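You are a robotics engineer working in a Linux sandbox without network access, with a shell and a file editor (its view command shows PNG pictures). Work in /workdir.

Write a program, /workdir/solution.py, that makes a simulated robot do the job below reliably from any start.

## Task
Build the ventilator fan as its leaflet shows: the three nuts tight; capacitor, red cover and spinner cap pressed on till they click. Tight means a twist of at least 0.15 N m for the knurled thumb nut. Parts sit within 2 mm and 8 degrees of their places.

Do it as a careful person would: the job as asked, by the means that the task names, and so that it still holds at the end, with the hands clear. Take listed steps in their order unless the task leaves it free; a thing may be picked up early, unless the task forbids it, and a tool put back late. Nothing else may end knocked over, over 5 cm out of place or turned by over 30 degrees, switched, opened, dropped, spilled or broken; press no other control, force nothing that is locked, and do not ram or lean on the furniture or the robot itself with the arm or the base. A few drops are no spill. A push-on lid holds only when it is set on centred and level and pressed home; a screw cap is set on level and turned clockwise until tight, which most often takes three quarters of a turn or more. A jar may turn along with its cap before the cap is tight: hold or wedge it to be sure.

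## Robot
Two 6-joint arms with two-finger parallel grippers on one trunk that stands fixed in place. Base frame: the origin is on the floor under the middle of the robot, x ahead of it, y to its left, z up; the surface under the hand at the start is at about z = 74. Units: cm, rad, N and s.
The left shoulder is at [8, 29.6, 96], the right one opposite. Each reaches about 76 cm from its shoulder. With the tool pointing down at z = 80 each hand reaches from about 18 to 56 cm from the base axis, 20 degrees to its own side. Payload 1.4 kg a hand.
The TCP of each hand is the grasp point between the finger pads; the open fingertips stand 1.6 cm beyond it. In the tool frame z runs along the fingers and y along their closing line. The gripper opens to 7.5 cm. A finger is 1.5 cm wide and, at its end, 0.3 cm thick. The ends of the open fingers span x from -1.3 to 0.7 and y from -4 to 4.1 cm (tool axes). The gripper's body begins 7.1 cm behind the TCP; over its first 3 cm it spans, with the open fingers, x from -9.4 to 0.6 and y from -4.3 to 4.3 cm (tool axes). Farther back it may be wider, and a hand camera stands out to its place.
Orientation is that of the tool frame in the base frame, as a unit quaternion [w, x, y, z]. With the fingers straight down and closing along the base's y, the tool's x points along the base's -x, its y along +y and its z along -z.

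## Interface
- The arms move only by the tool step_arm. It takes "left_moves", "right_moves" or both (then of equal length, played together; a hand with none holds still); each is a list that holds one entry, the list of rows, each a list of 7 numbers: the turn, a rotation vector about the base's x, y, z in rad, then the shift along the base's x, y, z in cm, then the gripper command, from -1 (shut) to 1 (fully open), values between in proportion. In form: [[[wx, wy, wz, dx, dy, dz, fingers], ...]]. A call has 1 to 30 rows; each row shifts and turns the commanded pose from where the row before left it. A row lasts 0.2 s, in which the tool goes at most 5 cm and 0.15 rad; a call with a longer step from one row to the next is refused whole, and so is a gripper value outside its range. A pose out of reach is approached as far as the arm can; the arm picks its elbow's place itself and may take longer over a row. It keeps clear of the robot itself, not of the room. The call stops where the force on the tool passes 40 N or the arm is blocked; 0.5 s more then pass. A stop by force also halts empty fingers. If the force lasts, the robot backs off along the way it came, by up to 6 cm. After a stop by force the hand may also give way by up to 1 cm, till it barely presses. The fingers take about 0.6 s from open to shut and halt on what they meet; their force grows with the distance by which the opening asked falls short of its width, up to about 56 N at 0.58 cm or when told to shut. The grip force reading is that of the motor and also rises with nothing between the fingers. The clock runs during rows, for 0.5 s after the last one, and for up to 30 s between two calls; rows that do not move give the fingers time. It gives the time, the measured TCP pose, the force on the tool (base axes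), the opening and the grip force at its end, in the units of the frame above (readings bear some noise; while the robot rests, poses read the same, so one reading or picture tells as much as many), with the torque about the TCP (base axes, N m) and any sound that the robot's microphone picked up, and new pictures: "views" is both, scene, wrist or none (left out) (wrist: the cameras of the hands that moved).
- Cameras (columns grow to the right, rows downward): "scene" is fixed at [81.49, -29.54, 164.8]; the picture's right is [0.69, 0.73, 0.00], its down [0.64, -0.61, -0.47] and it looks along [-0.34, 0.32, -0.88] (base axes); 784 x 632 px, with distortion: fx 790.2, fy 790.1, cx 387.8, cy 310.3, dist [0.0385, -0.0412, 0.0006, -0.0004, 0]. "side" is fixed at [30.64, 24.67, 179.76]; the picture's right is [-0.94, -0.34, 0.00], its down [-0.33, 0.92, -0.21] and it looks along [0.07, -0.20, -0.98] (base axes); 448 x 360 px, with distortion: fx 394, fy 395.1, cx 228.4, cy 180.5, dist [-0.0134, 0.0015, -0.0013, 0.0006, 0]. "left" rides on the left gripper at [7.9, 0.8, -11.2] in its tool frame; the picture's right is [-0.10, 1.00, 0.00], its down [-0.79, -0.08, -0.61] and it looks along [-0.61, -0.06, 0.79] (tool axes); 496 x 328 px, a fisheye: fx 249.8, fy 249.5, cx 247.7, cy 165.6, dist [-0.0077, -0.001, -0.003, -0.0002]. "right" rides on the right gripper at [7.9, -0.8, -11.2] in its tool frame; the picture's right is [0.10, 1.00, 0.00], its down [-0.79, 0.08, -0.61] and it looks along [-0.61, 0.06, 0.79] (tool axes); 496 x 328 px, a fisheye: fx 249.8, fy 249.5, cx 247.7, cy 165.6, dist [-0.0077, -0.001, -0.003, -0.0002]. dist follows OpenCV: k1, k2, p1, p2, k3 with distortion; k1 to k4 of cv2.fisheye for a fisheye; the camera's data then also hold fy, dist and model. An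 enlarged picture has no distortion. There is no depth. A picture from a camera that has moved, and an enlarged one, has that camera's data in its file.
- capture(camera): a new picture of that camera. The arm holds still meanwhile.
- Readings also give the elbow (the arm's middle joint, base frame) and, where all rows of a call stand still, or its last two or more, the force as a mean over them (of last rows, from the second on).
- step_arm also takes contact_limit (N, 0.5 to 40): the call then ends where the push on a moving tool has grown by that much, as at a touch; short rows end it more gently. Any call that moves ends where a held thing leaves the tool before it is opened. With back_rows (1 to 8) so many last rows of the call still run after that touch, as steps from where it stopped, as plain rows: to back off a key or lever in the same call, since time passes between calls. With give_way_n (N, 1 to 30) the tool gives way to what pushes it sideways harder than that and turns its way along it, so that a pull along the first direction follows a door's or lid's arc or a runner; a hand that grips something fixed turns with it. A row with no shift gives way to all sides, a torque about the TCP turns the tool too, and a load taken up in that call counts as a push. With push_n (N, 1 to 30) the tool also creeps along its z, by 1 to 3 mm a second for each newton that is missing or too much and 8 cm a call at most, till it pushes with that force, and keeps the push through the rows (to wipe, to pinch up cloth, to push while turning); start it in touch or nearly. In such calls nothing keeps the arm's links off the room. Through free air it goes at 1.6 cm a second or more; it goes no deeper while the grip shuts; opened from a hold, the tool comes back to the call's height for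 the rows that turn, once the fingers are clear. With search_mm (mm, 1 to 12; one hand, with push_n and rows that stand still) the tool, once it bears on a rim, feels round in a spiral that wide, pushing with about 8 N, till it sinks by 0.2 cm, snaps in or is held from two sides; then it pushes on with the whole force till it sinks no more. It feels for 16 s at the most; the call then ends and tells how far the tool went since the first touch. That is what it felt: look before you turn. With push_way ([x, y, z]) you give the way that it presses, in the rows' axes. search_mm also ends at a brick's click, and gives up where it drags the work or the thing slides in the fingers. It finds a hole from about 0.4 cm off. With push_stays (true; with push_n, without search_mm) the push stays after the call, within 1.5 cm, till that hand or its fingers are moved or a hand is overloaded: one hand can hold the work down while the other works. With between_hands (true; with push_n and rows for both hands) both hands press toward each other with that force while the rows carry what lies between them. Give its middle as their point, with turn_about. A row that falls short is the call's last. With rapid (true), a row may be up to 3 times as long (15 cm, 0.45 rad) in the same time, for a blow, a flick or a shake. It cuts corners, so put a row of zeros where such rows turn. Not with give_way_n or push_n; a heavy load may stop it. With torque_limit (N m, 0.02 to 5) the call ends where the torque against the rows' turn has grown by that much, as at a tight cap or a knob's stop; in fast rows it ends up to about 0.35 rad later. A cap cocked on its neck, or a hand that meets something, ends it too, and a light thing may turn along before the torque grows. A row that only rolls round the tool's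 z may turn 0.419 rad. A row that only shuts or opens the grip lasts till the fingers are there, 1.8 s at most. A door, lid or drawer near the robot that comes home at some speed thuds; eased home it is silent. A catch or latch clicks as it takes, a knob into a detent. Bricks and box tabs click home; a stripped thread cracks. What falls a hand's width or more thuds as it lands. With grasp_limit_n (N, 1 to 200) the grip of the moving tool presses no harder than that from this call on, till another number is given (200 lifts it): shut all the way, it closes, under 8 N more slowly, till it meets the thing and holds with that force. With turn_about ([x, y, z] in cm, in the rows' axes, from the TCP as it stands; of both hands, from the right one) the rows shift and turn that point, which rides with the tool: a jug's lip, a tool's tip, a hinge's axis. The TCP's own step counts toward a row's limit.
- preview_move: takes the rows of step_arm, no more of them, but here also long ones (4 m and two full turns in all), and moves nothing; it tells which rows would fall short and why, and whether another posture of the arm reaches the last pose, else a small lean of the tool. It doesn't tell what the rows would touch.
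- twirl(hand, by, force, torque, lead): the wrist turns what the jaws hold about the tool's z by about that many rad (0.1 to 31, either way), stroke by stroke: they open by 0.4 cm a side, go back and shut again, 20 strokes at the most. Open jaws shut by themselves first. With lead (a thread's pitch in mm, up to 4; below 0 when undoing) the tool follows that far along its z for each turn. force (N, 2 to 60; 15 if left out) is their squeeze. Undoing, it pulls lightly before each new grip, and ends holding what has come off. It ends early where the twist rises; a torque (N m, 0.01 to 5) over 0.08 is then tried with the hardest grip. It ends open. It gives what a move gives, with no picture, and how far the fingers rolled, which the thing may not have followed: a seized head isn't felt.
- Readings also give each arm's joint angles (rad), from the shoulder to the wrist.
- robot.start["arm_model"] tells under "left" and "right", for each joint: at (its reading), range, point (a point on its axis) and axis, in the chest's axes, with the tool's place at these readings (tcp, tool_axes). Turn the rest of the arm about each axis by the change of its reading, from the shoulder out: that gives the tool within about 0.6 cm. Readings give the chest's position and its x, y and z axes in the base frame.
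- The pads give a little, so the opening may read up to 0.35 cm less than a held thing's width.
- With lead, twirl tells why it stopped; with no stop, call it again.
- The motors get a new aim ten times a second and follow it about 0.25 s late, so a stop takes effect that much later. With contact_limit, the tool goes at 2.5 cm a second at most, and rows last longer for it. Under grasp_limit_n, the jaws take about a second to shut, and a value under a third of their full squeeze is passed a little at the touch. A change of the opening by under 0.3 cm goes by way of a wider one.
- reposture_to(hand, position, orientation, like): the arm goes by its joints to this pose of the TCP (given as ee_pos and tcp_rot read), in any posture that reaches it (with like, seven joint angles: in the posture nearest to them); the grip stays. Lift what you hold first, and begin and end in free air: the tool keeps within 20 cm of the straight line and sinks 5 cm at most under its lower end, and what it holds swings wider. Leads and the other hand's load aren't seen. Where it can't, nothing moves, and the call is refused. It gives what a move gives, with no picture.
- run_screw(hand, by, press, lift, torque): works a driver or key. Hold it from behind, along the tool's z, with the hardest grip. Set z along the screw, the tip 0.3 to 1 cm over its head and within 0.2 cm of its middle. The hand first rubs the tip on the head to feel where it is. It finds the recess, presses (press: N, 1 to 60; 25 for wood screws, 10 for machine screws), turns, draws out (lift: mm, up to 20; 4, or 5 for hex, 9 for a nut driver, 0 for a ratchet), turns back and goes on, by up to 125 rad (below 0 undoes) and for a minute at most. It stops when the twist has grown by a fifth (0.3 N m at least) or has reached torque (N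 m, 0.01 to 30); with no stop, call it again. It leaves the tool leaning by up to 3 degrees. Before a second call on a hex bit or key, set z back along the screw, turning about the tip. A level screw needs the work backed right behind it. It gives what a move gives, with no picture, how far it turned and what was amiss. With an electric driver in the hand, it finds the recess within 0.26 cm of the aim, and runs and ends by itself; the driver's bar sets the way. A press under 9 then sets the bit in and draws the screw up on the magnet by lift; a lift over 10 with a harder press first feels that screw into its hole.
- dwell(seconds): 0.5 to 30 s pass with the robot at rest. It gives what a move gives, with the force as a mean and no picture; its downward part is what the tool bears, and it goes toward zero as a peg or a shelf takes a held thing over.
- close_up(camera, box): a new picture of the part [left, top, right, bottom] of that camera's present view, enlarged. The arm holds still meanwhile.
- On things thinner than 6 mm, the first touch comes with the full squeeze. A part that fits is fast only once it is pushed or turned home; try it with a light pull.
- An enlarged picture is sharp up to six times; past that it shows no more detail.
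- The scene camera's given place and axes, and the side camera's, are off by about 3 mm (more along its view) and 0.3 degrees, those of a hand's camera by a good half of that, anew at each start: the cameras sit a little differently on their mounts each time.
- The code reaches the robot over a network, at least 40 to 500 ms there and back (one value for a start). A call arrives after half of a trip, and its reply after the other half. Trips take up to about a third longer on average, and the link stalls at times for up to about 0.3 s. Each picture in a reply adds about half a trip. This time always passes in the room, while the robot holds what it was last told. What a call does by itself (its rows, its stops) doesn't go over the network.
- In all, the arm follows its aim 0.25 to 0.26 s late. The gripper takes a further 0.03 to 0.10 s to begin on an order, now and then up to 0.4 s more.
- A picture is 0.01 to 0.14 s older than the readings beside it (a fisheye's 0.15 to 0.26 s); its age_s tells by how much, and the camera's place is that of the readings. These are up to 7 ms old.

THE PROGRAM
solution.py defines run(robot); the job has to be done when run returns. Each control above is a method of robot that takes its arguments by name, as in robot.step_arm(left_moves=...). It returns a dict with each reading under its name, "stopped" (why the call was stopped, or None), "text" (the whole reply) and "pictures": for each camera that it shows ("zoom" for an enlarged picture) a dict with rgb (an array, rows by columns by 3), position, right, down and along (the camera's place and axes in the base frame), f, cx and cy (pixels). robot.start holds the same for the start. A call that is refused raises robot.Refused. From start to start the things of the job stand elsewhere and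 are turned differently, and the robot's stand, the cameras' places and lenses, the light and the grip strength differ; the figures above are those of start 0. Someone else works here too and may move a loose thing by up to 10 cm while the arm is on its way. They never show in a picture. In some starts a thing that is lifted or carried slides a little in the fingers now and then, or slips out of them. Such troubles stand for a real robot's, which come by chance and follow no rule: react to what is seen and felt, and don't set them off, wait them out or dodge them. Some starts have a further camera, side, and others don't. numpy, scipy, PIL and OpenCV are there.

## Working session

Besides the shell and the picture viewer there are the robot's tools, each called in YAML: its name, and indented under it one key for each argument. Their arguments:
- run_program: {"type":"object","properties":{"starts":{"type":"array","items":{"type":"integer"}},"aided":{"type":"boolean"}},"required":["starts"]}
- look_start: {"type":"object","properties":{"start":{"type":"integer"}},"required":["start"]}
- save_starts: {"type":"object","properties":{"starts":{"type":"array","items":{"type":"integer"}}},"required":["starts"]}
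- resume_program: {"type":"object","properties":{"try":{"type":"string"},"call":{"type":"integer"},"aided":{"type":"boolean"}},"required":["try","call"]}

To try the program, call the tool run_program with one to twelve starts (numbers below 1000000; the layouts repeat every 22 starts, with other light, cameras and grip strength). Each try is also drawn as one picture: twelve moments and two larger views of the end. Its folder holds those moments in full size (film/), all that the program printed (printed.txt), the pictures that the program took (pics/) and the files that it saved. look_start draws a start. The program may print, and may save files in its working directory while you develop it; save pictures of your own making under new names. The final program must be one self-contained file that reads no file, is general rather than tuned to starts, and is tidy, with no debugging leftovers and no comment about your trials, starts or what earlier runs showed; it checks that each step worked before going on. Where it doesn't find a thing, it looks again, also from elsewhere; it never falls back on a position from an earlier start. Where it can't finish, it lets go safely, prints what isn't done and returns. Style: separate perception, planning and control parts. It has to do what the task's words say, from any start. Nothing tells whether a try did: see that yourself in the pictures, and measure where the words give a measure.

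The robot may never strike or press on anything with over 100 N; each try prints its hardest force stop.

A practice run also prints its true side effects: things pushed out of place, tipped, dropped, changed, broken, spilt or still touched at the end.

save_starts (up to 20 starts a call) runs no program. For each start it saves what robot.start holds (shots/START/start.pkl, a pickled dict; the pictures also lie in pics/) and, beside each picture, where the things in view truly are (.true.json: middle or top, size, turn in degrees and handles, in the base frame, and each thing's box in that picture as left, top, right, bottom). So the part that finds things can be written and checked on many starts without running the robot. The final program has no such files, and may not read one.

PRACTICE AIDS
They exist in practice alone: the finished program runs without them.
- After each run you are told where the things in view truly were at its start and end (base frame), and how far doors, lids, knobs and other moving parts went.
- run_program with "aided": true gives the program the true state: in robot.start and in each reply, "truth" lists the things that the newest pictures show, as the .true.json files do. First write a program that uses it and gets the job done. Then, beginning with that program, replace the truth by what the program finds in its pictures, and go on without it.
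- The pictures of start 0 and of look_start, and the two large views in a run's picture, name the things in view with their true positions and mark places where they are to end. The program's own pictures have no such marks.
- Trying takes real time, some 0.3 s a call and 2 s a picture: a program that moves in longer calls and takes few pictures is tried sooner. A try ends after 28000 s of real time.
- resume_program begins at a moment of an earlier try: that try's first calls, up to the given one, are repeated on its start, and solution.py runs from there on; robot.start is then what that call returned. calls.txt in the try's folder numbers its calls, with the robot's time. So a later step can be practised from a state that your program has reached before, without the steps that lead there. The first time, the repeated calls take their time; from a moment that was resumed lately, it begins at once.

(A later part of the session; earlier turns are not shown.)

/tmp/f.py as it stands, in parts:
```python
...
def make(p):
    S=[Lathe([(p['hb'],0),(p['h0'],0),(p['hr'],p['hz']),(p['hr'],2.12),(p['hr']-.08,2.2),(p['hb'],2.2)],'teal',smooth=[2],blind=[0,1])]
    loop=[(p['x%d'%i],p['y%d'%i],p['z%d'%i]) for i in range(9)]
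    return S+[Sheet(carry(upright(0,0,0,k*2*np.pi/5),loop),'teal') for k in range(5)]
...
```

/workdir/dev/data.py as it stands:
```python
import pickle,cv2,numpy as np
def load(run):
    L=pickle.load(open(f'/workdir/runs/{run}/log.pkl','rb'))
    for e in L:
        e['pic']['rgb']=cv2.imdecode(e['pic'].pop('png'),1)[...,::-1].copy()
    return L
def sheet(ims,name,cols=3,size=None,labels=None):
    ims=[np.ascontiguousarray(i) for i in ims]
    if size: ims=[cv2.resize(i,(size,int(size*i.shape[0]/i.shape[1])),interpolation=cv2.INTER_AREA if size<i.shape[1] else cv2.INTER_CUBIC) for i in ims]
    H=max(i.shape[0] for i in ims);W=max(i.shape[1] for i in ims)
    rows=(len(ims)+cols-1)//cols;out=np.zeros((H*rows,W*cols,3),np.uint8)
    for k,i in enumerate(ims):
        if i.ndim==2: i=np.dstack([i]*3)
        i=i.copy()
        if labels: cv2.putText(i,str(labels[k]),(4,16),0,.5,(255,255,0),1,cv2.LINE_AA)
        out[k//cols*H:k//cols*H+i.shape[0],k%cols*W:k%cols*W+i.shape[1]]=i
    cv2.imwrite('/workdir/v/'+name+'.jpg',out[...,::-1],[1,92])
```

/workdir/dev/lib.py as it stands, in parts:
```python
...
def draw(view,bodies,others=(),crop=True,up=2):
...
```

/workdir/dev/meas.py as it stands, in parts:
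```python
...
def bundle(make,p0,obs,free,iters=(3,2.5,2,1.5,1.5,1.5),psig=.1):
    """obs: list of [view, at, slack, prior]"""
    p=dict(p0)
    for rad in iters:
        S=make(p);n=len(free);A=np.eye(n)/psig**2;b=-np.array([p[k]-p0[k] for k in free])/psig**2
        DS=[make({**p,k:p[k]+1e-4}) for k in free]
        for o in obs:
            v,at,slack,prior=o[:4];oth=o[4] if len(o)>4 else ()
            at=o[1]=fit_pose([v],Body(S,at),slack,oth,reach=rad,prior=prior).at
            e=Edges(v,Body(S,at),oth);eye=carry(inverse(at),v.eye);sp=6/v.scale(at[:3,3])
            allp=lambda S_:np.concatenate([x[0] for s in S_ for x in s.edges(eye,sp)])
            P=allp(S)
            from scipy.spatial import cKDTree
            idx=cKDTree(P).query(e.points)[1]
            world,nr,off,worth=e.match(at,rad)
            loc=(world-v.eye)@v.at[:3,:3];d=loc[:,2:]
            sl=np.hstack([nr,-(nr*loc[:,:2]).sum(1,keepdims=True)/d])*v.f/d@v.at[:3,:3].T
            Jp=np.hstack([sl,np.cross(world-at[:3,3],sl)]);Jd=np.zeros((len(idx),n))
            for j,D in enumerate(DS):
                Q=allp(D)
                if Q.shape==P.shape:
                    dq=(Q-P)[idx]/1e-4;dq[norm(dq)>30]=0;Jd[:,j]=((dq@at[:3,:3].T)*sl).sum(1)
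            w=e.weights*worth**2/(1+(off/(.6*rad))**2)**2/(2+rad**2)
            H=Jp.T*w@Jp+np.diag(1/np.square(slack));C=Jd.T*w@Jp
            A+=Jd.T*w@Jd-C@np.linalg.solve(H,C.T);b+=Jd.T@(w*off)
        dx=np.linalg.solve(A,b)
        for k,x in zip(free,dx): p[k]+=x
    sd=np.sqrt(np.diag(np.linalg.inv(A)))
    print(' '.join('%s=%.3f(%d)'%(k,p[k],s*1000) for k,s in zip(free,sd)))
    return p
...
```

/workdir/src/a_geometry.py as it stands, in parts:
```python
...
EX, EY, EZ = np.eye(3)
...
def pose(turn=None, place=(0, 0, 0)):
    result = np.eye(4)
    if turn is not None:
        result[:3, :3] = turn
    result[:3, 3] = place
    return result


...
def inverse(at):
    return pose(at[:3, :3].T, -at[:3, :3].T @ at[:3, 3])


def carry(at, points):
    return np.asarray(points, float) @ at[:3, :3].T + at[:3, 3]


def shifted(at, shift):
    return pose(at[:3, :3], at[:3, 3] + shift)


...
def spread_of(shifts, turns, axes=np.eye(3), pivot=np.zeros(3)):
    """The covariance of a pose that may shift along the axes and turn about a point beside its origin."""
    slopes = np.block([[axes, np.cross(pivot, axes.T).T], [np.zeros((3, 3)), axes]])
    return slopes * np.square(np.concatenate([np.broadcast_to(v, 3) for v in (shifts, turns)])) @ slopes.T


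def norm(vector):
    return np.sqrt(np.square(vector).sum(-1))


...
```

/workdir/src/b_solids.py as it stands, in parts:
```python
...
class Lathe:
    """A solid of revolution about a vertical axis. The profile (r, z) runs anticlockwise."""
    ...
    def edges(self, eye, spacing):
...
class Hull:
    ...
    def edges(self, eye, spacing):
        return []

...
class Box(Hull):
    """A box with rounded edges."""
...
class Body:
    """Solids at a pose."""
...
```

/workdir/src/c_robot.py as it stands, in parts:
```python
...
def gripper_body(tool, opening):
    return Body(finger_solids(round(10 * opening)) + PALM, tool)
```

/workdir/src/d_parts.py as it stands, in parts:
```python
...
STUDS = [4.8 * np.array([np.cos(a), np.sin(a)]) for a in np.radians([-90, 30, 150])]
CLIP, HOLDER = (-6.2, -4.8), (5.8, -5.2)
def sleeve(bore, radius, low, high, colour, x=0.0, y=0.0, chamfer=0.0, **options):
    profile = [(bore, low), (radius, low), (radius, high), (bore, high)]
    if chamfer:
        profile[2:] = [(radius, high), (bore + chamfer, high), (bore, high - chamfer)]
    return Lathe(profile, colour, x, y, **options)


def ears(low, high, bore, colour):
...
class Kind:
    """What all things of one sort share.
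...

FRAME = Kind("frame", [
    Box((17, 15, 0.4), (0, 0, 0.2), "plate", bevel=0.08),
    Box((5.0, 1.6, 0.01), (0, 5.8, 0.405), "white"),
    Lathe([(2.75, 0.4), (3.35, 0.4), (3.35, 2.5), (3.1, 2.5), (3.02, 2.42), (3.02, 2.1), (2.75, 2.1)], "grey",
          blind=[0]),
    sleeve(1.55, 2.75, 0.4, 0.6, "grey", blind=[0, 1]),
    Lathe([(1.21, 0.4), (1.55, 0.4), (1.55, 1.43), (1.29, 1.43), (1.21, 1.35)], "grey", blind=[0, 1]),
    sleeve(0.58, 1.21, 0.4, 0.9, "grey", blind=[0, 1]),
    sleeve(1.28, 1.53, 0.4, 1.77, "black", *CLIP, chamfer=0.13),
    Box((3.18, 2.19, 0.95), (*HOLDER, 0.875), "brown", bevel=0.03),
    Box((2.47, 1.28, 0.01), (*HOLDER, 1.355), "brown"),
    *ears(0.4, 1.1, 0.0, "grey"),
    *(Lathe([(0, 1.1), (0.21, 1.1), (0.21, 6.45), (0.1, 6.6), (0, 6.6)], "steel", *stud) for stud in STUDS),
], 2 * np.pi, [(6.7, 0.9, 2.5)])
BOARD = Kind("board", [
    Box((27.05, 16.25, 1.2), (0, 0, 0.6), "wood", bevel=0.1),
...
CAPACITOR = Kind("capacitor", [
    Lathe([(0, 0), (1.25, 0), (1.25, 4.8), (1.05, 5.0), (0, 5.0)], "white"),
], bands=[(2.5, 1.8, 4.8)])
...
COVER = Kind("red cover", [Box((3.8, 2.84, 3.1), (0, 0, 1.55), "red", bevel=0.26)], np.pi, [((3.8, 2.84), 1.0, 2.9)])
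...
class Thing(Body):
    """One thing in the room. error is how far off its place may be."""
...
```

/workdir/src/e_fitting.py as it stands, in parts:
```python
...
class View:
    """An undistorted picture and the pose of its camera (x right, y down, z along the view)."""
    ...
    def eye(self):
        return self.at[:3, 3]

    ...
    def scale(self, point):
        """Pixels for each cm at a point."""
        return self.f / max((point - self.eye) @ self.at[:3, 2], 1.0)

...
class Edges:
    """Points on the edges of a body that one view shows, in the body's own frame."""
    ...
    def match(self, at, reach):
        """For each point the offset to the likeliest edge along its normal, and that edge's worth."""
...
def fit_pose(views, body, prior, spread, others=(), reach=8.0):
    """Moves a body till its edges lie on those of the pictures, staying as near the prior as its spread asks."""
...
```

View /workdir/runs/008_start0/film.png

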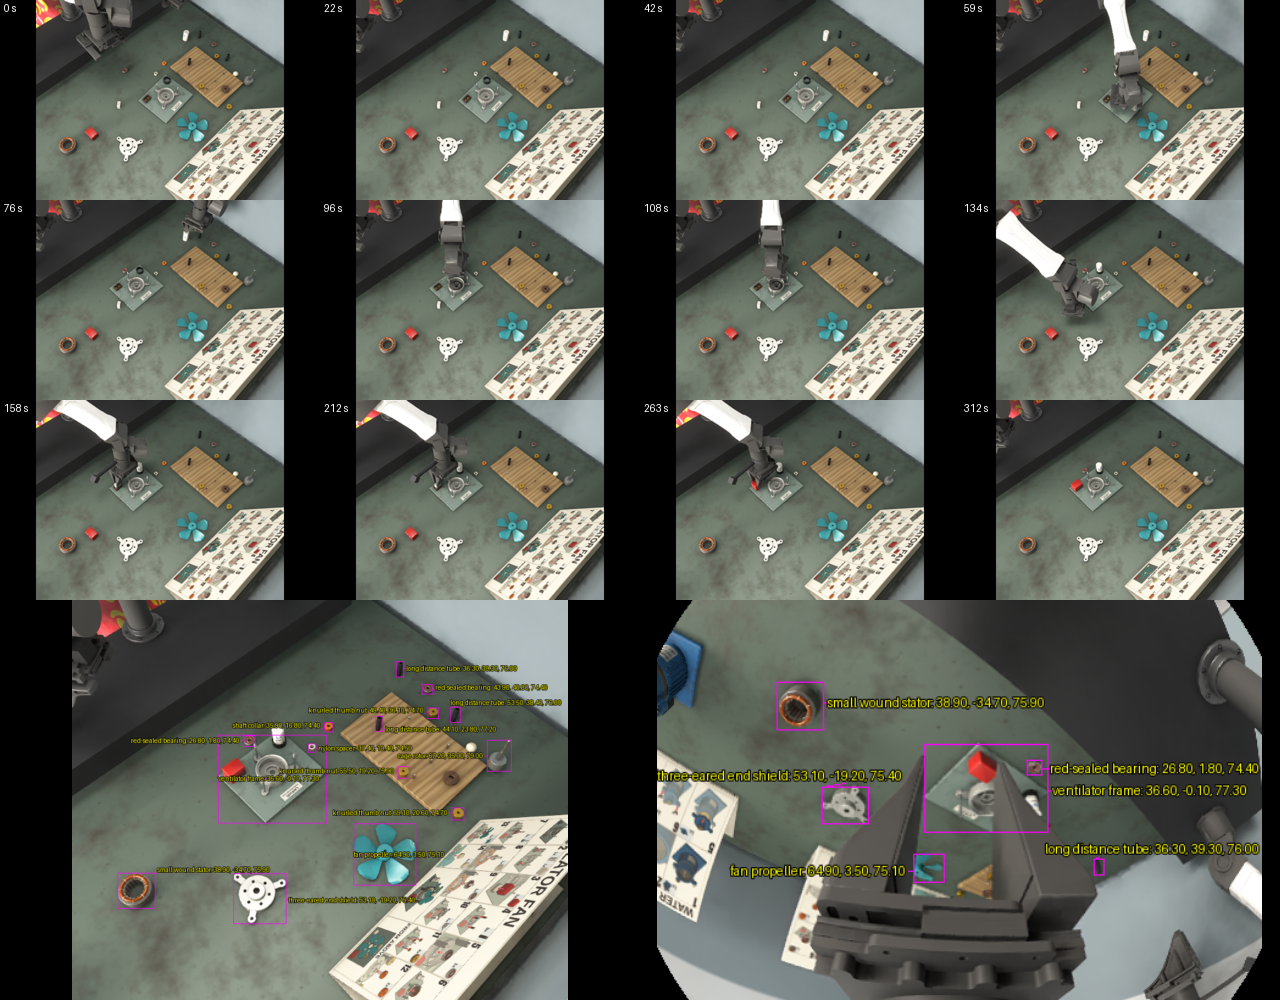

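```bash
cd /workdir; cut -c1-220 runs/008_start0/trace.txt | grep -v "step_arm None stops so far" | tail -12; echo; cut -c1-170 runs/008_start22/trace.txt | grep -v "settle" | sed -n '28,230p' | grep -v "fit frame"
```

```text
151 292 fit red cover s0.64 sh0.87 d [-0.01 -0.09  0.02] [-1.9  0.2 -0. ] chi1
151 292 seen part in frame [ 0.26 -0.13  0.19] F [-0.2, 0.0, -2.4] w 2.84
152 295 push10 part in frame [ 0.32 -0.15 -0.01] F [-2.2, -3.2, 10.4] w 2.84
153 298 push25 part in frame [ 0.31 -0.09 -0.16] F [-6.7, -5.8, 23.3] w 2.84
154 298 fit red cover s0.66 sh0.87 d [-0.    0.03  0.01] [0.6 0.1 0.1] chi0
154 298 seen part in frame [ 0.28 -0.1  -0.16] F [-6.7, -5.8, 23.3] w 2.84
154 298 let_go R
157 301 fit red cover s0.34 sh0.90 d [-0.07 -0.01 -0.11] [ 0.2 -1.6 -1.8] chi6
157 301 fetch step:tube
157 301  take L tube[36.3 39.3 74. ] 
160 309   fit tube s0.29 sh1.00 d [-0.78  0.48 -0.03] [0.1 0.  0.1] chi4
160 309   SETBACK the tube is not where it was

62 94 over part in frame [-0.01  0.03  1.58] F [3.0, -2.0, -0.4] w 2.35
63 96 h=0.9 part in frame [-0.03 -0.05  1.18] F [0.0, 0.1, 3.0] w 2.35
64 97 h=0.4 part in frame [ 0.02 -0.09  0.99] F [2.3, -0.3, 5.4] w 2.35
65 100 !! step_arm stopped in row 3 (left hand): it sank and bears again, or is held from two sides; the commanded pose is now the measured one the left tool went since t
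65 100 searched part in frame [-0.08 -0.1   0.31] F [-0.1, 0.0, 0.6] w 2.35
66 102 h=-0.2 part in frame [-0.02 -0.03  0.25] F [-5.3, 5.2, 3.4] w 2.35
67 102 h=-0.3 part in frame [-0.   -0.02  0.29] F [-1.2, 2.2, 3.7] w 2.35
68 102 fit capacitor s0.32 sh0.57 d [-0.01 -0.    0.01] [-0.1  0.1 -0. ] chi0
68 102 seen part in frame [-0.   -0.03  0.3 ] F [-1.2, 2.2, 3.7] w 2.35
69 105 push10 part in frame [-0.01 -0.03  0.19] F [-3.7, 2.9, 10.5] w 2.35
70 108 push25 part in frame [ 0.02 -0.12 -0.01] F [-3.9, 4.3, 22.7] w 2.35
71 108 fit capacitor s0.31 sh0.55 d [-0.02  0.01  0.01] [0.  0.2 0. ] chi0
71 108 seen part in frame [ 0.01 -0.14 -0.01] F [-3.9, 4.3, 22.7] w 2.35
71 108 let_go L
74 112 fit capacitor s0.28 sh0.79 d [-0.03 -0.02  0.18] [ 0.4 -0.9  0. ] chi2
74 112 fetch step:fuse carrier
74 112  take R carrier[ 38.4 -10.8  74. ] 
77 121   fit fuse carrier s0.61 sh1.00 d [-1.32  0.18 -0.24] [ 0.   0.1 -0.4] chi5
79 128   fit fuse carrier s0.72 sh1.00 d [-0.3  -0.16 -0.31] [-0.2 -0.1 -0.4] chi3
86 136   fit fuse carrier s0.45 sh0.68 d [-0.06 -0.17 -0.12] [-1.4 -1.1  0.2] chi4
86 136 line_up R step:fuse carrier
88 142  fit fuse carrier s0.57 sh0.83 d [-0.01  0.   -0.03] [-1.3 -0.2 -0. ] chi0
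95 147  fit fuse carrier s0.50 sh0.68 d [-0.01  0.01 -0.03] [-0.2  0.1  0.1] chi0
98 150 over part in frame [ 0.03 -0.05  0.86] F [-2.7, -2.9, 0.1] w 1.09
99 151 h=0.3 part in frame [-0.09  0.06  0.63] F [0.1, 0.4, 1.5] w 1.09
100 169 !! step_arm None the right tool went since the first touch: [0.0, -0.04, -0.01]
100 169 searched part in frame [-0.02  0.07  0.01] F [-3.7, 0.4, 12.2] w 1.09
101 170 h=-0.3 part in frame [ 0.    0.01 -0.02] F [-1.6, 2.1, 12.0] w 1.09
102 170 fit fuse carrier s0.40 sh0.46 d [ 0.   -0.    0.01] [ 0.1  0.  -0. ] chi0
102 170 seen part in frame [ 0.    0.01 -0.01] F [-1.6, 2.1, 12.0] w 1.09
102 170 let_go R
105 174 TRUE fuse carrier [31.4, -5.9, 76.1] [75.1, 77.1] -90.0 tilt 0
105 174 fit fuse carrier s0.56 sh0.64 d [ 0.05 -0.    0.09] [ 0.1  0.  -0.4] chi1
105 174 fetch step:red cover
105 174  take R cover[ 41.  -25.8  74. ] 
107 178   fit red cover s0.62 sh1.00 d [-1.06 -0.67 -0.01] [-0.   0.1 -0.9] chi8
121 193   fit red cover s0.66 sh0.87 d [-0.08 -0.15 -0.11] [-0.2  1.4 -0.3] chi3
121 193 line_up R step:red cover
123 198  fit red cover s0.60 sh0.87 d [ 0.    0.02 -0.02] [ 0.3  0.  -0.2] chi0
129 203  fit red cover s0.62 sh0.87 d [ 0.01  0.01 -0.02] [ 0.  -0.  -0.2] chi0
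133 207 over part in frame [0.05 0.02 2.42] F [-6.1, -6.2, -0.5] w 2.84
134 208 h=1.7 part in frame [-0.09  0.06  1.83] F [-0.1, -0.5, 1.4] w 2.84
135 209 h=1.2 part in frame [-0.04  0.02  1.27] F [0.6, -0.6, 0.8] w 2.84
136 210 h=0.7 part in frame [0.01 0.11 1.09] F [1.6, 3.1, 4.3] w 2.84
137 221 !! step_arm stopped in row 3 (right hand): it sank and bears again, or is held from two sides; the commanded pose is now the measured one the right tool went sinc
137 221 searched part in frame [ 0.22 -0.04  0.17] F [-0.3, 1.0, -1.6] w 2.84
138 222 h=-0.2 part in frame [ 0.12 -0.09  0.08] F [-3.7, -4.5, 4.4] w 2.84
139 223 h=-0.3 part in frame [ 0.15 -0.03  0.11] F [-2.1, -2.5, 3.0] w 2.84
140 223 fit red cover s0.62 sh0.87 d [ 0.   -0.01 -0.  ] [-0.3 -0.1 -0.1] chi0
140 223 seen part in frame [ 0.16 -0.03  0.11] F [-2.1, -2.5, 3.0] w 2.84
141 226 push10 part in frame [ 0.25 -0.06 -0.  ] F [-2.0, -3.3, 11.3] w 2.84
142 228 push25 part in frame [ 0.27  0.01 -0.18] F [-4.1, -2.4, 22.8] w 2.84
143 228 fit red cover s0.63 sh0.87 d [0.01 0.02 0.01] [ 0.5 -0.2  0.1] chi0
143 228 seen part in frame [ 0.25  0.02 -0.17] F [-4.1, -2.4, 22.8] w 2.84
143 228 let_go R
146 231 fit red cover s0.39 sh1.00 d [ 0.02 -0.01 -0.07] [0.6 0.  0.4] chi1
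146 231 fetch step:tube
146 231  take L tube[36.3 39.3 74. ] 
149 240   fit tube s0.44 sh1.00 d [-0.74  0.54 -0.23] [0.7 0.  0.1] chi7
156 248   fit tube s0.34 sh0.50 d [-0.01  0.05 -0.04] [ 0.5 -1.  -0. ] chi0
156 248 line_up L step:tube
158 254  fit tube s0.42 sh0.50 d [ 0.01  0.01 -0.02] [ 0.1  0.1 -0. ] chi0
164 258  fit tube s0.37 sh0.50 d [ 0.01 -0.01 -0.01] [ 0.   0.1 -0. ] chi0
166 260 over part in frame [-0.02  0.01  5.87] F [-0.1, 0.1, 1.5] w 1.05
167 262 h=5.0 part in frame [-0.01  0.02  5.1 ] F [0.6, -1.6, 2.0] w 1.05
168 263 h=4.5 part in frame [0.07 0.   4.57] F [6.1, -5.5, -0.3] w 1.05
169 264 h=3.0 part in frame [-0.06 -0.07  3.06] F [-0.1, 0.7, 0.9] w 1.05
170 266 h=1.5 part in frame [-0.04 -0.06  1.49] F [1.2, -1.4, 0.0] w 1.05
171 267 h=1.0 part in frame [-0.05  0.04  1.04] F [3.5, -3.1, 0.9] w 1.05
172 268 h=0.5 part in frame [ 0.02 -0.11  0.58] F [0.6, -0.4, 0.6] w 1.05
173 269 h=0.0 part in frame [-0.02 -0.04  0.13] F [0.0, 0.2, 2.4] w 1.05
174 270 h=-0.3 part in frame [ 0.02 -0.    0.12] F [-0.5, 1.5, 3.0] w 1.05
175 270 fit tube s0.34 sh0.44 d [-0.02 -0.    0.02] [ 0.1  0.7 -0. ] chi0
175 270 seen part in frame [ 0.02 -0.02  0.14] F [-0.5, 1.5, 3.0] w 1.05
175 270 let_go L
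178 274 TRUE tube [31.7, -0.1, 77.4] [75.4, 79.4] 11.0 tilt 0
178 274 fit tube s0.31 sh0.94 d [0.04 0.02 0.24] [-0.2 -0.1  0. ] chi1
178 274 fetch step:tube
178 274  take L tube[44.1 23.8 75.2] 
180 278   fit tube s0.37 sh0.87 d [-0.58  0.3  -0.08] [ 0.2 -0.1  0. ] chi3
188 287   fit tube s0.32 sh0.71 d [0.09 0.01 0.01] [-0.3 -1.   0. ] chi0
188 287 line_up L step:tube
190 292  fit tube s0.35 sh0.71 d [ 0.   -0.01 -0.  ] [ 0.   0.1 -0. ] chi0
199 300  fit tube s0.36 sh0.71 d [ 0.   -0.01 -0.  ] [0.1 0.1 0. ] chi0
202 303 over part in frame [0.02 0.07 5.88] F [-10.2, 11.2, -1.9] w 1.09
203 304 h=5.0 part in frame [-0.04 -0.11  5.22] F [-9.6, 11.8, -1.2] w 1.09
204 305 h=4.5 part in frame [ 0.08 -0.    4.63] F [10.0, -10.7, 0.3] w 1.09
205 307 h=3.0 part in frame [-0.09 -0.02  3.06] F [3.8, -4.7, 0.2] w 1.09
206 308 h=1.5 part in frame [-0.12 -0.04  1.9 ] F [1.0, -1.6, 0.3] w 1.09
207 328 !! step_arm None the left tool went since the first touch: [0.01, -0.04, -0.01]
207 328 searched part in frame [-0.06 -0.09 -0.05] F [-2.2, 2.2, 11.0] w 1.09
208 328 h=-0.3 part in frame [-0.09  0.03  0.01] F [2.0, -3.8, 13.3] w 1.09
209 328 fit tube s0.37 sh0.65 d [ 0.04  0.02 -0.02] [0.2 0.1 0. ] chi0
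209 328 seen part in frame [-0.11  0.07 -0.02] F [2.0, -3.8, 13.3] w 1.09
209 328 let_go L
212 332 TRUE tube [39.0, -4.2, 77.4] [75.4, 79.4] 65.0 tilt 0
212 332 fit tube s0.51 sh0.94 d [-0.01 -0.02 -0.08] [ 0.2  0.2 -0. ] chi0
212 332 fetch step:tube
212 332  take L tube[53.5 38.4 74. ] 
214 338   fit tube s0.38 sh1.00 d [-0.38  0.21 -0.16] [0.6 0.  0. ] chi2
216 343   fit tube s0.49 sh1.00 d [ 0.09  0.04 -0.22] [ 0.6 -0.   0. ] chi2
218 346   fit tube s0.41 sh1.00 d [ 0.05  0.19 -0.2 ] [ 0.6 -0.   0. ] chi2
227 356   fit tube s0.37 sh0.50 d [-0.07  0.   -0.13] [ 0.3 -0.1  0. ] chi1
227 356 line_up L step:tube
229 363  fit tube s0.44 sh0.50 d [-0.01 -0.02 -0.03] [ 0.1  0.1 -0. ] chi0
238 371  fit tube s0.44 sh0.49 d [-0.01 -0.01 -0.02] [0.1 0.  0. ] chi0
246 378 over part in frame [0.05 0.11 5.87] F [0.7, -1.0, 0.6] w 1.05
247 379 h=5.0 part in frame [-0.12 -0.06  5.29] F [1.4, -2.9, 1.2] w 1.05
248 380 h=4.5 part in frame [-0.03  0.04  4.87] F [0.6, -0.8, 1.5] w 1.05
249 401 !! step_arm None the left tool went since the first touch: [0.01, -0.01, -0.02]
249 401 searched part in frame [ 0.15  0.06 -0.23] F [-2.7, 1.5, 11.9] w 1.05
250 402 h=-0.3 part in frame [ 0.    0.07 -0.33] F [-4.0, 2.6, 11.9] w 1.05
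251 402 fit tube s0.36 sh0.28 d [ 0.03  0.02 -0.01] [ 1.3 -0.2  0. ] chi0
251 402 seen part in frame [-0.02  0.1  -0.34] F [-4.0, 2.6, 11.9] w 1.05
251 402 let_go L
254 405 TRUE tube [38.9, 4.1, 78.0] [76.0, 80.0] 115.0 tilt 0
254 405 fit tube s0.20 sh0.59 d [-0.07 -0.    0.6 ] [ 0.1 -2.4  0. ] chi11
254 405 fetch step:bearing
254 405  take L bearing[43.9 40.8 74. ] 
256 413   fit bearing s0.45 sh1.00 d [-0.34  0.24 -0.19] [0.1 0.1 0. ] chi2
268 425   fit bearing s0.40 sh0.91 d [ 0.11  0.07 -0.09] [ 0.3 -1.1  0. ] chi1
268 425 line_up L step:bearing
270 431  fit bearing s0.44 sh0.91 d [-0.   -0.01 -0.03] [ 0.5  0.3 -0. ] chi0
279 439  fit bearing s0.49 sh0.90 d [ 0.01 -0.01 -0.02] [-0.1 -0.1 -0. ] chi0
282 442 over part in frame [-0.02  0.05  0.82] F [-1.4, 3.8, -0.2] w 2.27
283 443 h=0.0 part in frame [ 0.04 -0.02  0.43] F [2.3, -2.9, 2.0] w 2.27
284 443 fit bearing s0.44 sh0.90 d [-0.  0.  0.] [0. 0. 0.] chi0
284 443 seen part in frame [ 0.04 -0.02  0.43] F [2.3, -2.9, 2.0] w 2.27
284 443 let_go L
286 447  !! step_arm stopped in row 4 (left hand): the held thing left the tool; the commanded pose is now the measured one stopped in row 4 (left hand): the held thing l
287 447 TRUE bearing [36.6, -0.1, 75.9] [75.1, 76.7] -148.0 tilt 15
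287 447 fit bearing s0.26 sh0.94 d [0.1  0.05 0.36] [-0.3  0.5 -0. ] chi7
287 447 fetch step:stator
287 447  take R stator[ 38.9 -34.7  74. ] 
290 456   fit stator s0.33 sh1.00 d [-1.02 -0.69 -0.22] [-0.   0.1 -0.1] chi12
298 465   fit stator s0.41 sh0.97 d [ 0.09 -0.17 -0.17] [-0.5 -0.7  0. ] chi4
298 465 line_up R step:stator
300 470  fit stator s0.37 sh0.97 d [ 0.02  0.03 -0.05] [ 0.2 -0.2 -0. ] chi0
309 478  fit stator s0.39 sh0.97 d [ 0.01  0.01 -0.01] [ 0.2 -0.2 -0. ] chi0
311 480 over part in frame [0.02 0.07 1.54] F [0.3, 1.5, -2.8] w 5.91
312 481 h=0.6 part in frame [-0.03 -0.01  0.98] F [0.0, 0.0, -2.8] w 5.91
313 482 h=0.1 part in frame [-0.   -0.03  0.59] F [1.2, 1.1, -1.2] w 5.91
314 500 !! step_arm None the right tool went since the first touch: [0.05, 0.19, -0.34]
314 500 searched part in frame [-0.24  0.16  0.16] F [0.4, -0.5, 8.1] w 5.91
315 501 h=-0.3 part in frame [-0.07 -0.14 -0.1 ] F [-5.6, -6.1, 9.7] w 5.91
316 501 fit stator s0.26 sh0.81 d [-0.04 -0.13 -0.02] [-3.4  1.8  0. ] chi1
316 501 seen part in frame [ 0.07 -0.19 -0.12] F [-5.6, -6.1, 9.7] w 5.91
316 501 let_go R
319 504 TRUE stator [36.6, 0.0, 77.9] [75.5, 80.4] -8.0 tilt 9
319 504 fit stator s0.21 sh1.00 d [0.04 0.01 0.31] [-0.1  1.  -0. ] chi3
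319 504 fetch step:rotor
319 504  take L rotor[67.2 35.  74. ] 
322 513   fit rotor s0.29 sh1.00 d [-0.62  0.16 -0.07] [0.2 0.1 0. ] chi3
322 513   SETBACK the rotor is not where it was
```

```bash
cd /workdir; export OPENBLAS_NUM_THREADS=1; cat > dev/bundle.py <<'E'
exec(open('/workdir/dev/lib.py').read())
from scipy.spatial import cKDTree
BYNAME={v.name:v for v in list(globals().values()) if isinstance(v,Kind)}
def stream(path):
    f=open(path,'rb')
    while True:
        try: yield pickle.load(f)
        except EOFError: return
def fits(run,name=None):
    out=[]
    for e in stream(f'/workdir/runs/{run}/fits.pkl'):
        if name and e['name']!=[name]: continue
        p=f'/workdir/runs/{run}/pics/%03d_zoom.png'%e['n']
        if not os.path.exists(p): continue
        rgb=cv2.imread(p)[...,::-1].copy()
        e['view']=View(dict(rgb=rgb,f=e['f'],cx=e['c'][0],cy=e['c'][1]),e['cam'])
        e['others']=[Thing(BYNAME[n],a) if isinstance(n,str) else gripper_body(a,n/10) for n,a in e['others']]
        out.append(e)
    return out
def bundle(make,p0,obs,free=None,iters=(4,3,2.5,2,1.5,1.5),psig=.15,slack=(1,.1)):
    free=free or list(p0);p=dict(p0);SP=spread_of(*slack)
    for rad in iters:
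        S=make(p);n=len(free);A=np.eye(n)/psig**2;b=-np.array([p[k]-p0[k] for k in free])/psig**2
        DS=[make({**p,k:p[k]+1e-4}) for k in free];sc=[]
        for o in obs:
            v,oth=o['view'],o['others'];sp_=o.get('sp',SP)
            f=fit_pose([v],Body(S,o['at']),o.get('anchor',o['at']),sp_,oth,reach=rad);at=o['at']=f.at;sc.append(f.score)
            e=Edges(v,Body(S,at),oth);eye=carry(inverse(at),v.eye);sp=6/v.scale(at[:3,3])
            if len(e.points)<8: continue
            allp=lambda S_:np.concatenate([x[0] for s in S_ for x in s.edges(eye,sp)])
            P=allp(S);idx=cKDTree(P).query(e.points)[1]
            world,nr,off,worth=e.match(at,rad)
            loc=(world-v.eye)@v.at[:3,:3];d=loc[:,2:]
            sl=np.hstack([nr,-(nr*loc[:,:2]).sum(1,keepdims=True)/d])*v.f/d@v.at[:3,:3].T
            Jp=np.hstack([sl,np.cross(world-at[:3,3],sl)]);Jd=np.zeros((len(idx),n))
            for j,D in enumerate(DS):
                Q=allp(D)
                if Q.shape==P.shape:
                    dq=(Q-P)[idx]/1e-4;dq[norm(dq)>30]=0;Jd[:,j]=((dq@at[:3,:3].T)*sl).sum(1)
            w=e.weights*worth**2/(1+(off/(.6*rad))**2)**2/(2+rad**2)
            H=Jp.T*w@Jp+np.linalg.inv(sp_);C=Jd.T*w@Jp
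            A+=Jd.T*w@Jd-C@np.linalg.solve(H,C.T);b+=Jd.T@(w*off)
            v.tensors.clear()
        dx=np.linalg.solve(A,b)
        for k,x in zip(free,dx): p[k]+=x
        print(rad,'score %.3f'%np.mean(sc))
    sd=np.sqrt(np.diag(np.linalg.inv(A)))
    print(' '.join('%s=%.3f(%d)'%(k,p[k],s*1000) for k,s in zip(free,sd)))
    return p
E
cat > /tmp/a.py <<'E'
exec(open('/workdir/dev/bundle.py').read())
F=fits('008_start22','frame');print([(e['n'],round(e['score'],2)) for e in F])
sel=[F[8],F[9],F[13],F[-3]]
sheet([draw(e['view'],[Body(FRAME.solids,e['at'])],e['others'],crop=False) for e in sel],'a',2)
E
python /tmp/a.py
```

```text
[(10, 0.41), (19, 0.44), (22, 0.4), (40, 0.4), (124, 0.45), (130, 0.46)]Traceback (most recent call last):
  File "/tmp/a.py", line 3, in <module>
    sel=[F[8],F[9],F[13],F[-3]]
         ~^^^
IndexError: list index out of range
```

View /workdir/v/a.jpg

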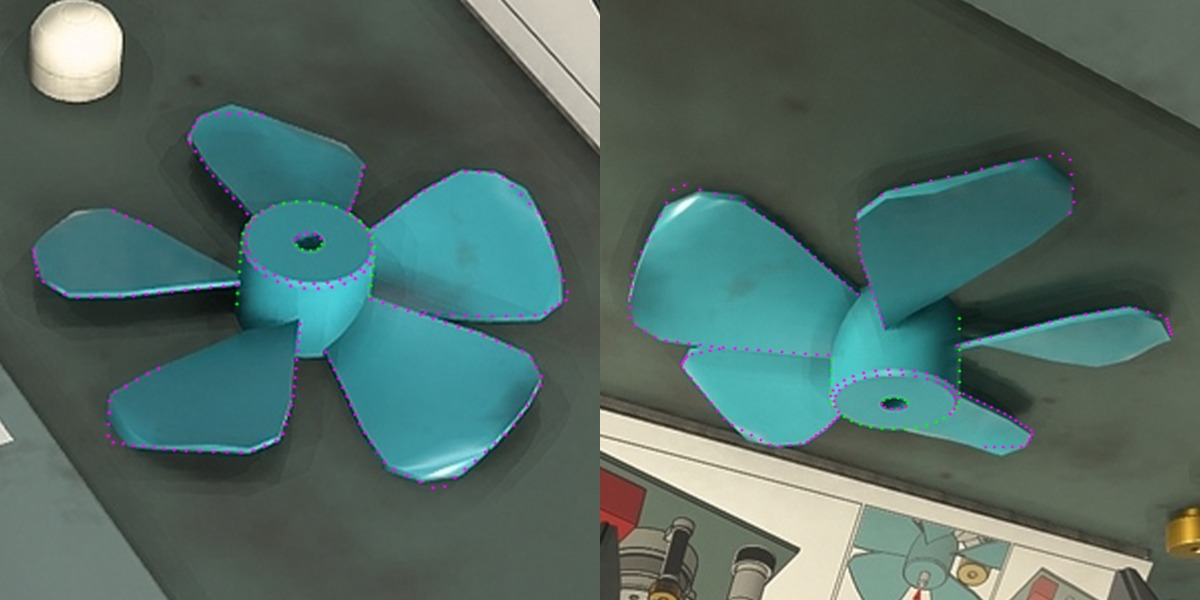

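```bash
cd /workdir; ls runs/008_start22/pics | grep png | tr '\n' ' '; head -20 runs/008_start22/calls.txt; cat runs/008_start22/pics/$(ls runs/008_start22/pics | grep zoom.json | head -1)
```

```text
000_left.png 000_right.png 000_scene.png 000_side.png 002_zoom.png 005_zoom.png 007_zoom.png 010_zoom.png 012_zoom.png 016_zoom.png 019_zoom.png 022_zoom.png 024_zoom.png 028_zoom.png 038_zoom.png 040_zoom.png 050_zoom.png 053_zoom.png 063_zoom.png 066_zoom.png 067_zoom.png 071_zoom.png 072_zoom.png 083_zoom.png 087_zoom.png 090_zoom.png 094_zoom.png 097_zoom.png 105_zoom.png 107_zoom.png 108_zoom.png 115_zoom.png 116_zoom.png 124_zoom.png 127_zoom.png 130_zoom.png 145_zoom.png 147_zoom.png 148_zoom.png 154_zoom.png 155_zoom.png 167_zoom.png 170_zoom.png 173_zoom.png 177_zoom.png 184_zoom.png 187_zoom.png 188_zoom.png 193_zoom.png 194_zoom.png 205_zoom.png 208_zoom.png 210_zoom.png 219_zoom.png 221_zoom.png 222_zoom.png 231_zoom.png 232_zoom.png 242_zoom.png 245_zoom.png 247_zoom.png 249_zoom.png 252_zoom.png 261_zoom.png 263_zoom.png 264_zoom.png 273_zoom.png 274_zoom.png 287_zoom.png 290_zoom.png 292_zoom.png 305_zoom.png 307_zoom.png 308_zoom.png 316_zoom.png 317_zoom.png 321_zoom.png 325_zoom.png 328_zoom.png 336_zoom.png 339_zoom.png 340_zoom.png 348_zoom.png 349_zoom.png 356_zoom.png 359_zoom.png 362_zoom.png 1 2.7 s step_arm
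2 2.9 s close_up
3 5.8 s step_arm
4 6.1 s close_up
5 9.5 s step_arm
6 9.7 s close_up
7 14.7 s step_arm
8 14.9 s close_up
9 18.6 s step_arm
10 18.8 s close_up
11 22.2 s step_arm
12 25.5 s step_arm
13 25.8 s close_up
14 29.2 s step_arm
15 29.4 s close_up
16 34.4 s step_arm
17 34.6 s close_up
18 38.2 s step_arm
19 38.4 s close_up
20 42.2 s step_arm
{"position": [77.24, -52.7, 152.47], "right": [0.8577, 0.5142, 0.0], "down": [0.3905, -0.6514, -0.6506], "along": [-0.3345, 0.558, -0.7595], "f": 4470.7, "cx": 1303.6, "cy": -620.4, "age_s": 0.033}
```

```bash
cd /workdir; export OPENBLAS_NUM_THREADS=1; python - <<'E'
s=open('dev/bundle.py').read()
s=s.replace("""    out=[]
    for e in""","""    out=[];files=zoom_files(run)
    for e in""").replace("""p=f'/workdir/runs/{run}/pics/%03d_zoom.png'%e['n']
        if not os.path.exists(p): continue""","""p=files.get(e['n'])
        if p is None: continue""").replace("def fits(","""def zoom_files(run):
    ns=[k+1 for k,r in enumerate(stream(f'/workdir/runs/{run}/replies.pkl')) if r[0]=='close_up']
    fs=sorted(glob.glob(f'/workdir/runs/{run}/pics/*_zoom.png'),key=lambda p:int(os.path.basename(p).split('_')[0]))
    return dict(zip(ns,fs))
def fits(""")
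open('dev/bundle.py','w').write(s)
E
python /tmp/a.py
```

```text
[(4, 0.44), (6, 0.45), (8, 0.43), (10, 0.41), (13, 0.46), (15, 0.44), (17, 0.44), (19, 0.44), (22, 0.4), (30, 0.4), (32, 0.4), (40, 0.4), (54, 0.45), (59, 0.45), (89, 0.47), (96, 0.48), (124, 0.45), (130, 0.46), (159, 0.41), (165, 0.4), (191, 0.44), (200, 0.43), (230, 0.4), (239, 0.4), (271, 0.4), (280, 0.38), (301, 0.45), (310, 0.45)]
```

View /workdir/v/a.jpg

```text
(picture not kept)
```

```bash
cd /workdir; export OPENBLAS_NUM_THREADS=1; cat > /tmp/a.py <<'E'
exec(open('/workdir/dev/bundle.py').read())
F=fits('008_start22','frame')+fits('008_start0','frame')
def make(p):
    g=type('P',(),p);T=.6
    S=[g.sr*np.array([np.cos(a), np.sin(a)]) for a in np.radians([-90, 30, 150])]
    s=[Box((17, 15, T-g.bot), (0, 0, (T+g.bot)/2), "plate", bevel=0.08),
    Box((g.lw, g.lh, 0.01), (0, g.ly, T+.005), "white"),
    Lathe([(g.hi, T), (g.ho, T), (g.ho, g.hz), (g.hc, g.hz), (g.hs, g.hz-.08), (g.hs, g.lz), (g.hi, g.lz)], "grey",blind=[0]),
    sleeve(g.bo, g.hi, T, g.fz, "grey", blind=[0, 1]),
    Lathe([(g.bi, T), (g.bo, T), (g.bo, g.bz), (g.bi+.08, g.bz), (g.bi, g.bz-.08)], "grey", blind=[0, 1]),
    sleeve(g.ci, g.bi, T, g.cz, "grey", blind=[0, 1]),
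    sleeve(g.ki, g.ko, T, g.kz, "black", g.kx,g.ky, chamfer=0.13),
    Box((g.fw, g.fd, g.fh-T), (g.fx,g.fy, (g.fh+T)/2), "brown", bevel=0.03),
    Box((g.gw, g.gd, 0.01), (g.fx,g.fy, g.fh+.005), "brown")]
    for x,y in S:
        s+=[sleeve(0,g.er,T,g.ez,'grey',x,y),Box((1.2,g.ew,g.ez2-T),(.8*x,.8*y,(g.ez2+T)/2),'grey',np.arctan2(y,x),weight=.5),
            Lathe([(0, g.ez), (g.r, g.ez), (g.r, g.sz-.15), (0.1, g.sz), (0, g.sz)], "steel", x,y)]
    return s
p=dict(sr=4.8,bot=0.1,lw=5,lh=1.6,ly=5.8,hi=2.75,ho=3.35,hz=2.7,hc=3.1,hs=3.02,lz=2.3,bo=1.55,fz=.8,bi=1.21,bz=1.63,ci=.58,cz=1.1,ki=1.28,ko=1.53,kz=1.97,kx=-6.2,ky=-4.8,fw=3.18,fd=2.19,fh=1.55,fx=5.8,fy=-5.2,gw=2.47,gd=1.28,er=.75,ez=1.35,ez2=1.35,ew=1.1,r=.21,sz=6.7)
for e in F: e['at']=shifted(e['at'],-.2*EZ)
p=bundle(make,p,F);p=bundle(make,p,F,iters=(2,1.5,1.5))
sel=[F[1],F[8],F[13],F[15]]
sheet([draw(e['view'],[Body(make(p),e['at'])],e['others'],crop=False)[150:750,150:800] for e in sel],'a',2)
E
time python /tmp/a.py
```

```text
4 score 0.444
3 score 0.456
2.5 score 0.460
2 score 0.463
1.5 score 0.464
1.5 score 0.464
sr=4.810(5) bot=0.293(27) lw=5.021(22) lh=1.619(11) ly=5.839(7) hi=2.755(6) ho=3.343(5) hz=2.761(13) hc=3.035(8) hs=3.038(9) lz=2.305(17) bo=1.542(6) fz=0.805(18) bi=1.207(8) bz=1.685(14) ci=0.585(10) cz=1.104(19) ki=1.281(6) ko=1.533(6) kz=2.017(21) kx=-6.215(8) ky=-4.815(8) fw=3.188(21) fd=2.213(13) fh=1.570(19) fx=5.816(10) fy=-5.213(7) gw=2.486(28) gd=1.312(19) er=0.744(7) ez=1.304(19) ez2=1.279(38) ew=1.179(32) r=0.218(4) sz=6.645(19)
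2 score 0.464
1.5 score 0.465
1.5 score 0.465
sr=4.808(5) bot=0.311(27) lw=5.020(23) lh=1.619(11) ly=5.840(7) hi=2.753(6) ho=3.342(5) hz=2.765(13) hc=3.027(7) hs=3.036(9) lz=2.309(17) bo=1.541(6) fz=0.810(18) bi=1.206(8) bz=1.691(14) ci=0.585(10) cz=1.108(19) ki=1.280(6) ko=1.533(6) kz=2.021(21) kx=-6.214(8) ky=-4.813(8) fw=3.184(21) fd=2.212(13) fh=1.574(19) fx=5.814(10) fy=-5.211(7) gw=2.484(28) gd=1.313(19) er=0.744(7) ez=1.308(19) ez2=1.271(36) ew=1.192(32) r=0.219(4) sz=6.643(19)
real	1m46.191s
user	1m39.226s
sys	0m2.291s
```

View /workdir/v/a.jpg

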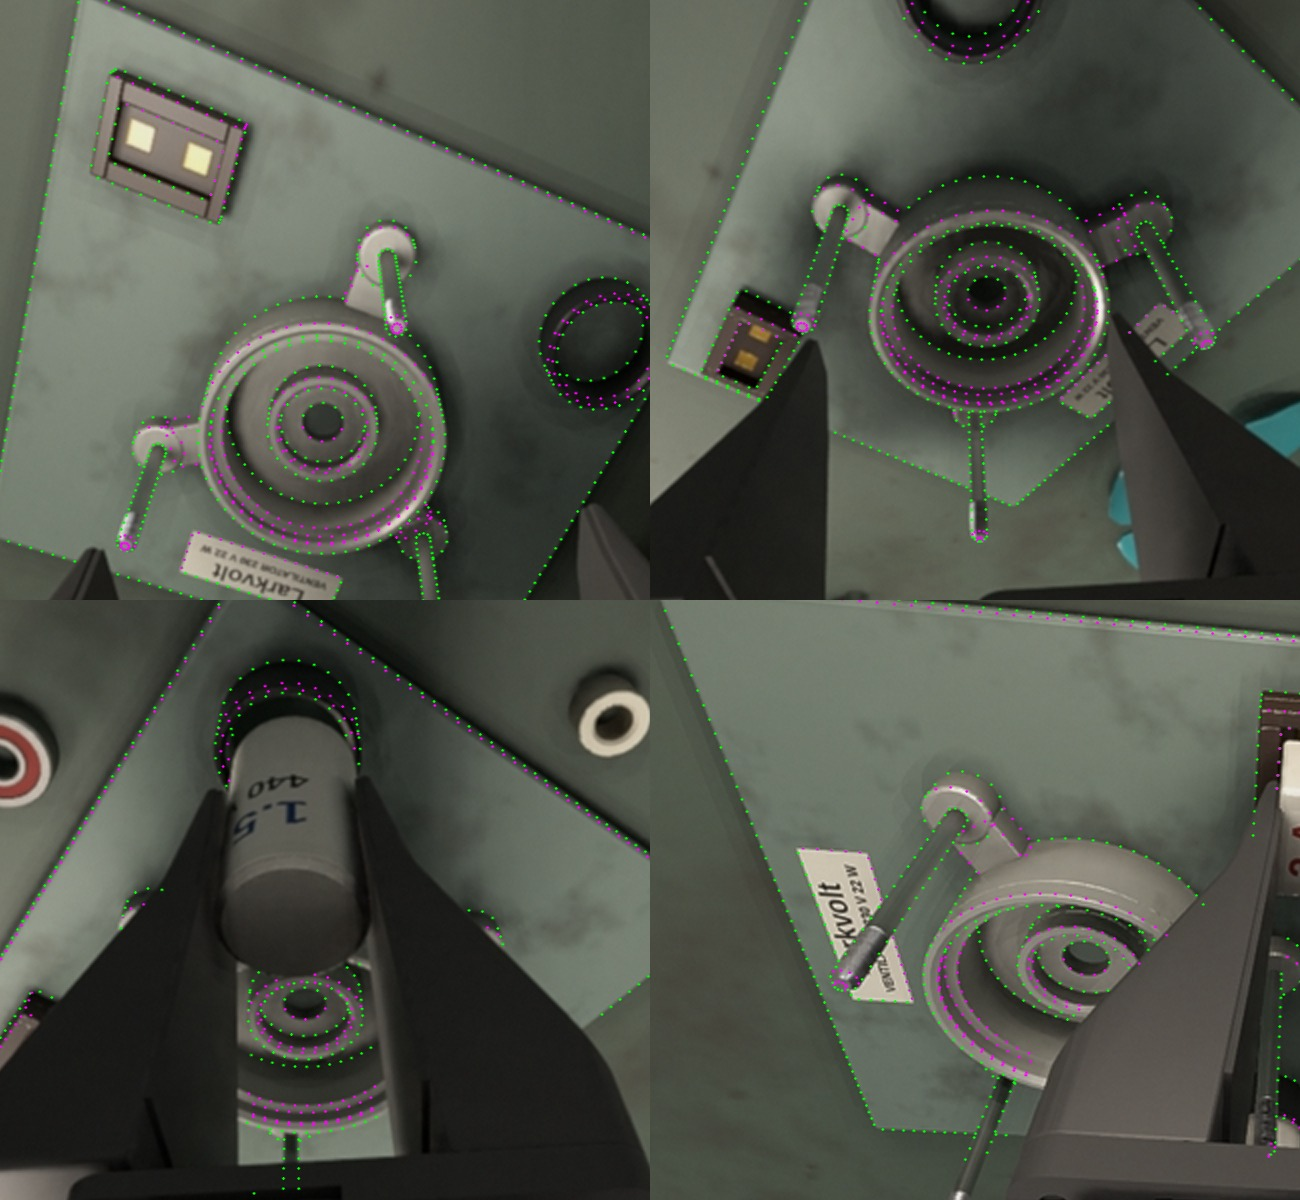

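```bash
cd /workdir; export OPENBLAS_NUM_THREADS=1; python - <<'E'
s=open('src/d_parts.py').read()
a=s.index('FRAME = Kind(');b=s.index('BOARD = Kind(')
s=s[:a]+'''FRAME = Kind("frame", [
    Box((17, 15, 0.3), (0, 0, 0.55), "plate", bevel=0.08),
    Box((5.0, 1.6, 0.01), (0, 5.83, 0.705), "white"),
    Lathe([(2.75, 0.7), (3.34, 0.7), (3.34, 2.85), (3.03, 2.85), (3.03, 2.4), (2.75, 2.4)], "grey", blind=[0]),
    sleeve(1.54, 2.75, 0.7, 0.9, "grey", blind=[0, 1]),
    Lathe([(1.21, 0.7), (1.54, 0.7), (1.54, 1.79), (1.29, 1.79), (1.21, 1.71)], "grey", blind=[0, 1]),
    sleeve(0.58, 1.21, 0.7, 1.2, "grey", blind=[0, 1]),
    sleeve(1.28, 1.53, 0.7, 2.1, "black", *CLIP, chamfer=0.13),
    Box((3.18, 2.2, 0.97), (*HOLDER, 1.185), "brown", bevel=0.03),
    Box((2.48, 1.3, 0.01), (*HOLDER, 1.675), "brown"),
    *ears(0.7, 1.4, 0.0, "grey"),
    *(Lathe([(0, 1.4), (0.22, 1.4), (0.22, 6.55), (0.1, 6.7), (0, 6.7)], "steel", *stud) for stud in STUDS),
    sleeve(0, 0.5, 0, 0.4, "grey", weight=0),
], 2 * np.pi, [(6.7, 1.3, 2.85)])
'''+s[b:]
open('src/d_parts.py','w').write(s)
E
cat > /tmp/a.py <<'E'
exec(open('/workdir/dev/bundle.py').read())
F=[e for e in fits('008_start22','frame') if e['n']>150]
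for e in F:
    e['others']=[o for o in e['others']]
    f=fit_pose([e['view']],Body(FRAME.solids,shifted(e['at'],-.3*EZ)),shifted(e['at'],-.3*EZ),spread_of(1,.1),e['others'],4);e['frame']=f.at
    print(e['n'],round(f.score,2),f.at[:3,3],end='; ')
print()
def obs(kind,place):
    return [dict(view=e['view'],others=[o for o in e['others'] if getattr(o,'kind',0) is not kind],at=e['frame']@pose(None,place),anchor=e['frame']@pose(None,place),sp=spread_of(.015,.002)) for e in F]
O=obs(COVER,(*HOLDER,.7))
mk=lambda p:[Box((p['w'],p['d'],p['h']-p['l']),(p['x'],p['y'],(p['h']+p['l'])/2),'red',bevel=p['b'])]
p=bundle(mk,dict(w=3.9,d=2.9,h=3.15,l=0,b=.26,x=0,y=0),O,iters=(10,8,6,4,3,2,1.5,1.5))
ims=[draw(o['view'],[Body(mk(p),o['at'])],o['others']) for o in O[::3]]
O=obs(CAPACITOR,(*CLIP,.9))
for o in O:o['others'].append(Body(FRAME.solids,o['at']@pose(None,(-CLIP[0],-CLIP[1],-.9))))
mk=lambda p:[Lathe([(0, 0), (p['r'], 0), (p['r'], p['a']), (p['r2'], p['h']), (0, p['h'])], "white",p['x'],p['y'])]
p=bundle(mk,dict(r=1.25,a=4.8,r2=1.05,h=5,x=0,y=0),O,iters=(10,8,6,4,3,2,1.5,1.5))
ims+=[draw(o['view'],[Body(mk(p),o['at'])],o['others']) for o in O[::3]]
sheet(ims,'a',4,280)
E
time python /tmp/a.py | grep -v score
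```

```text
159 0.44 [35.99 -0.12 73.74]; 165 0.42 [35.95 -0.13 73.74]; 191 0.45 [36.2  -0.1  73.72]; 200 0.45 [36.06 -0.09 73.73]; 230 0.43 [36.08 -0.03 73.75]; 239 0.42 [36.05 -0.03 73.76]; 271 0.43 [36.04 -0.13 73.68]; 280 0.38 [35.92 -0.15 73.76]; 301 0.47 [36.17 -0.23 73.78]; 310 0.45 [35.94 -0.08 73.83]; 
w=3.885(37) d=2.854(29) h=3.098(39) l=-0.042(93) b=0.250(57) x=0.030(14) y=-0.029(11)
r=1.273(10) a=4.692(71) r2=1.148(30) h=4.924(60) x=0.036(13) y=0.039(15)
real	0m3.194s
user	0m2.666s
sys	0m0.439s
```

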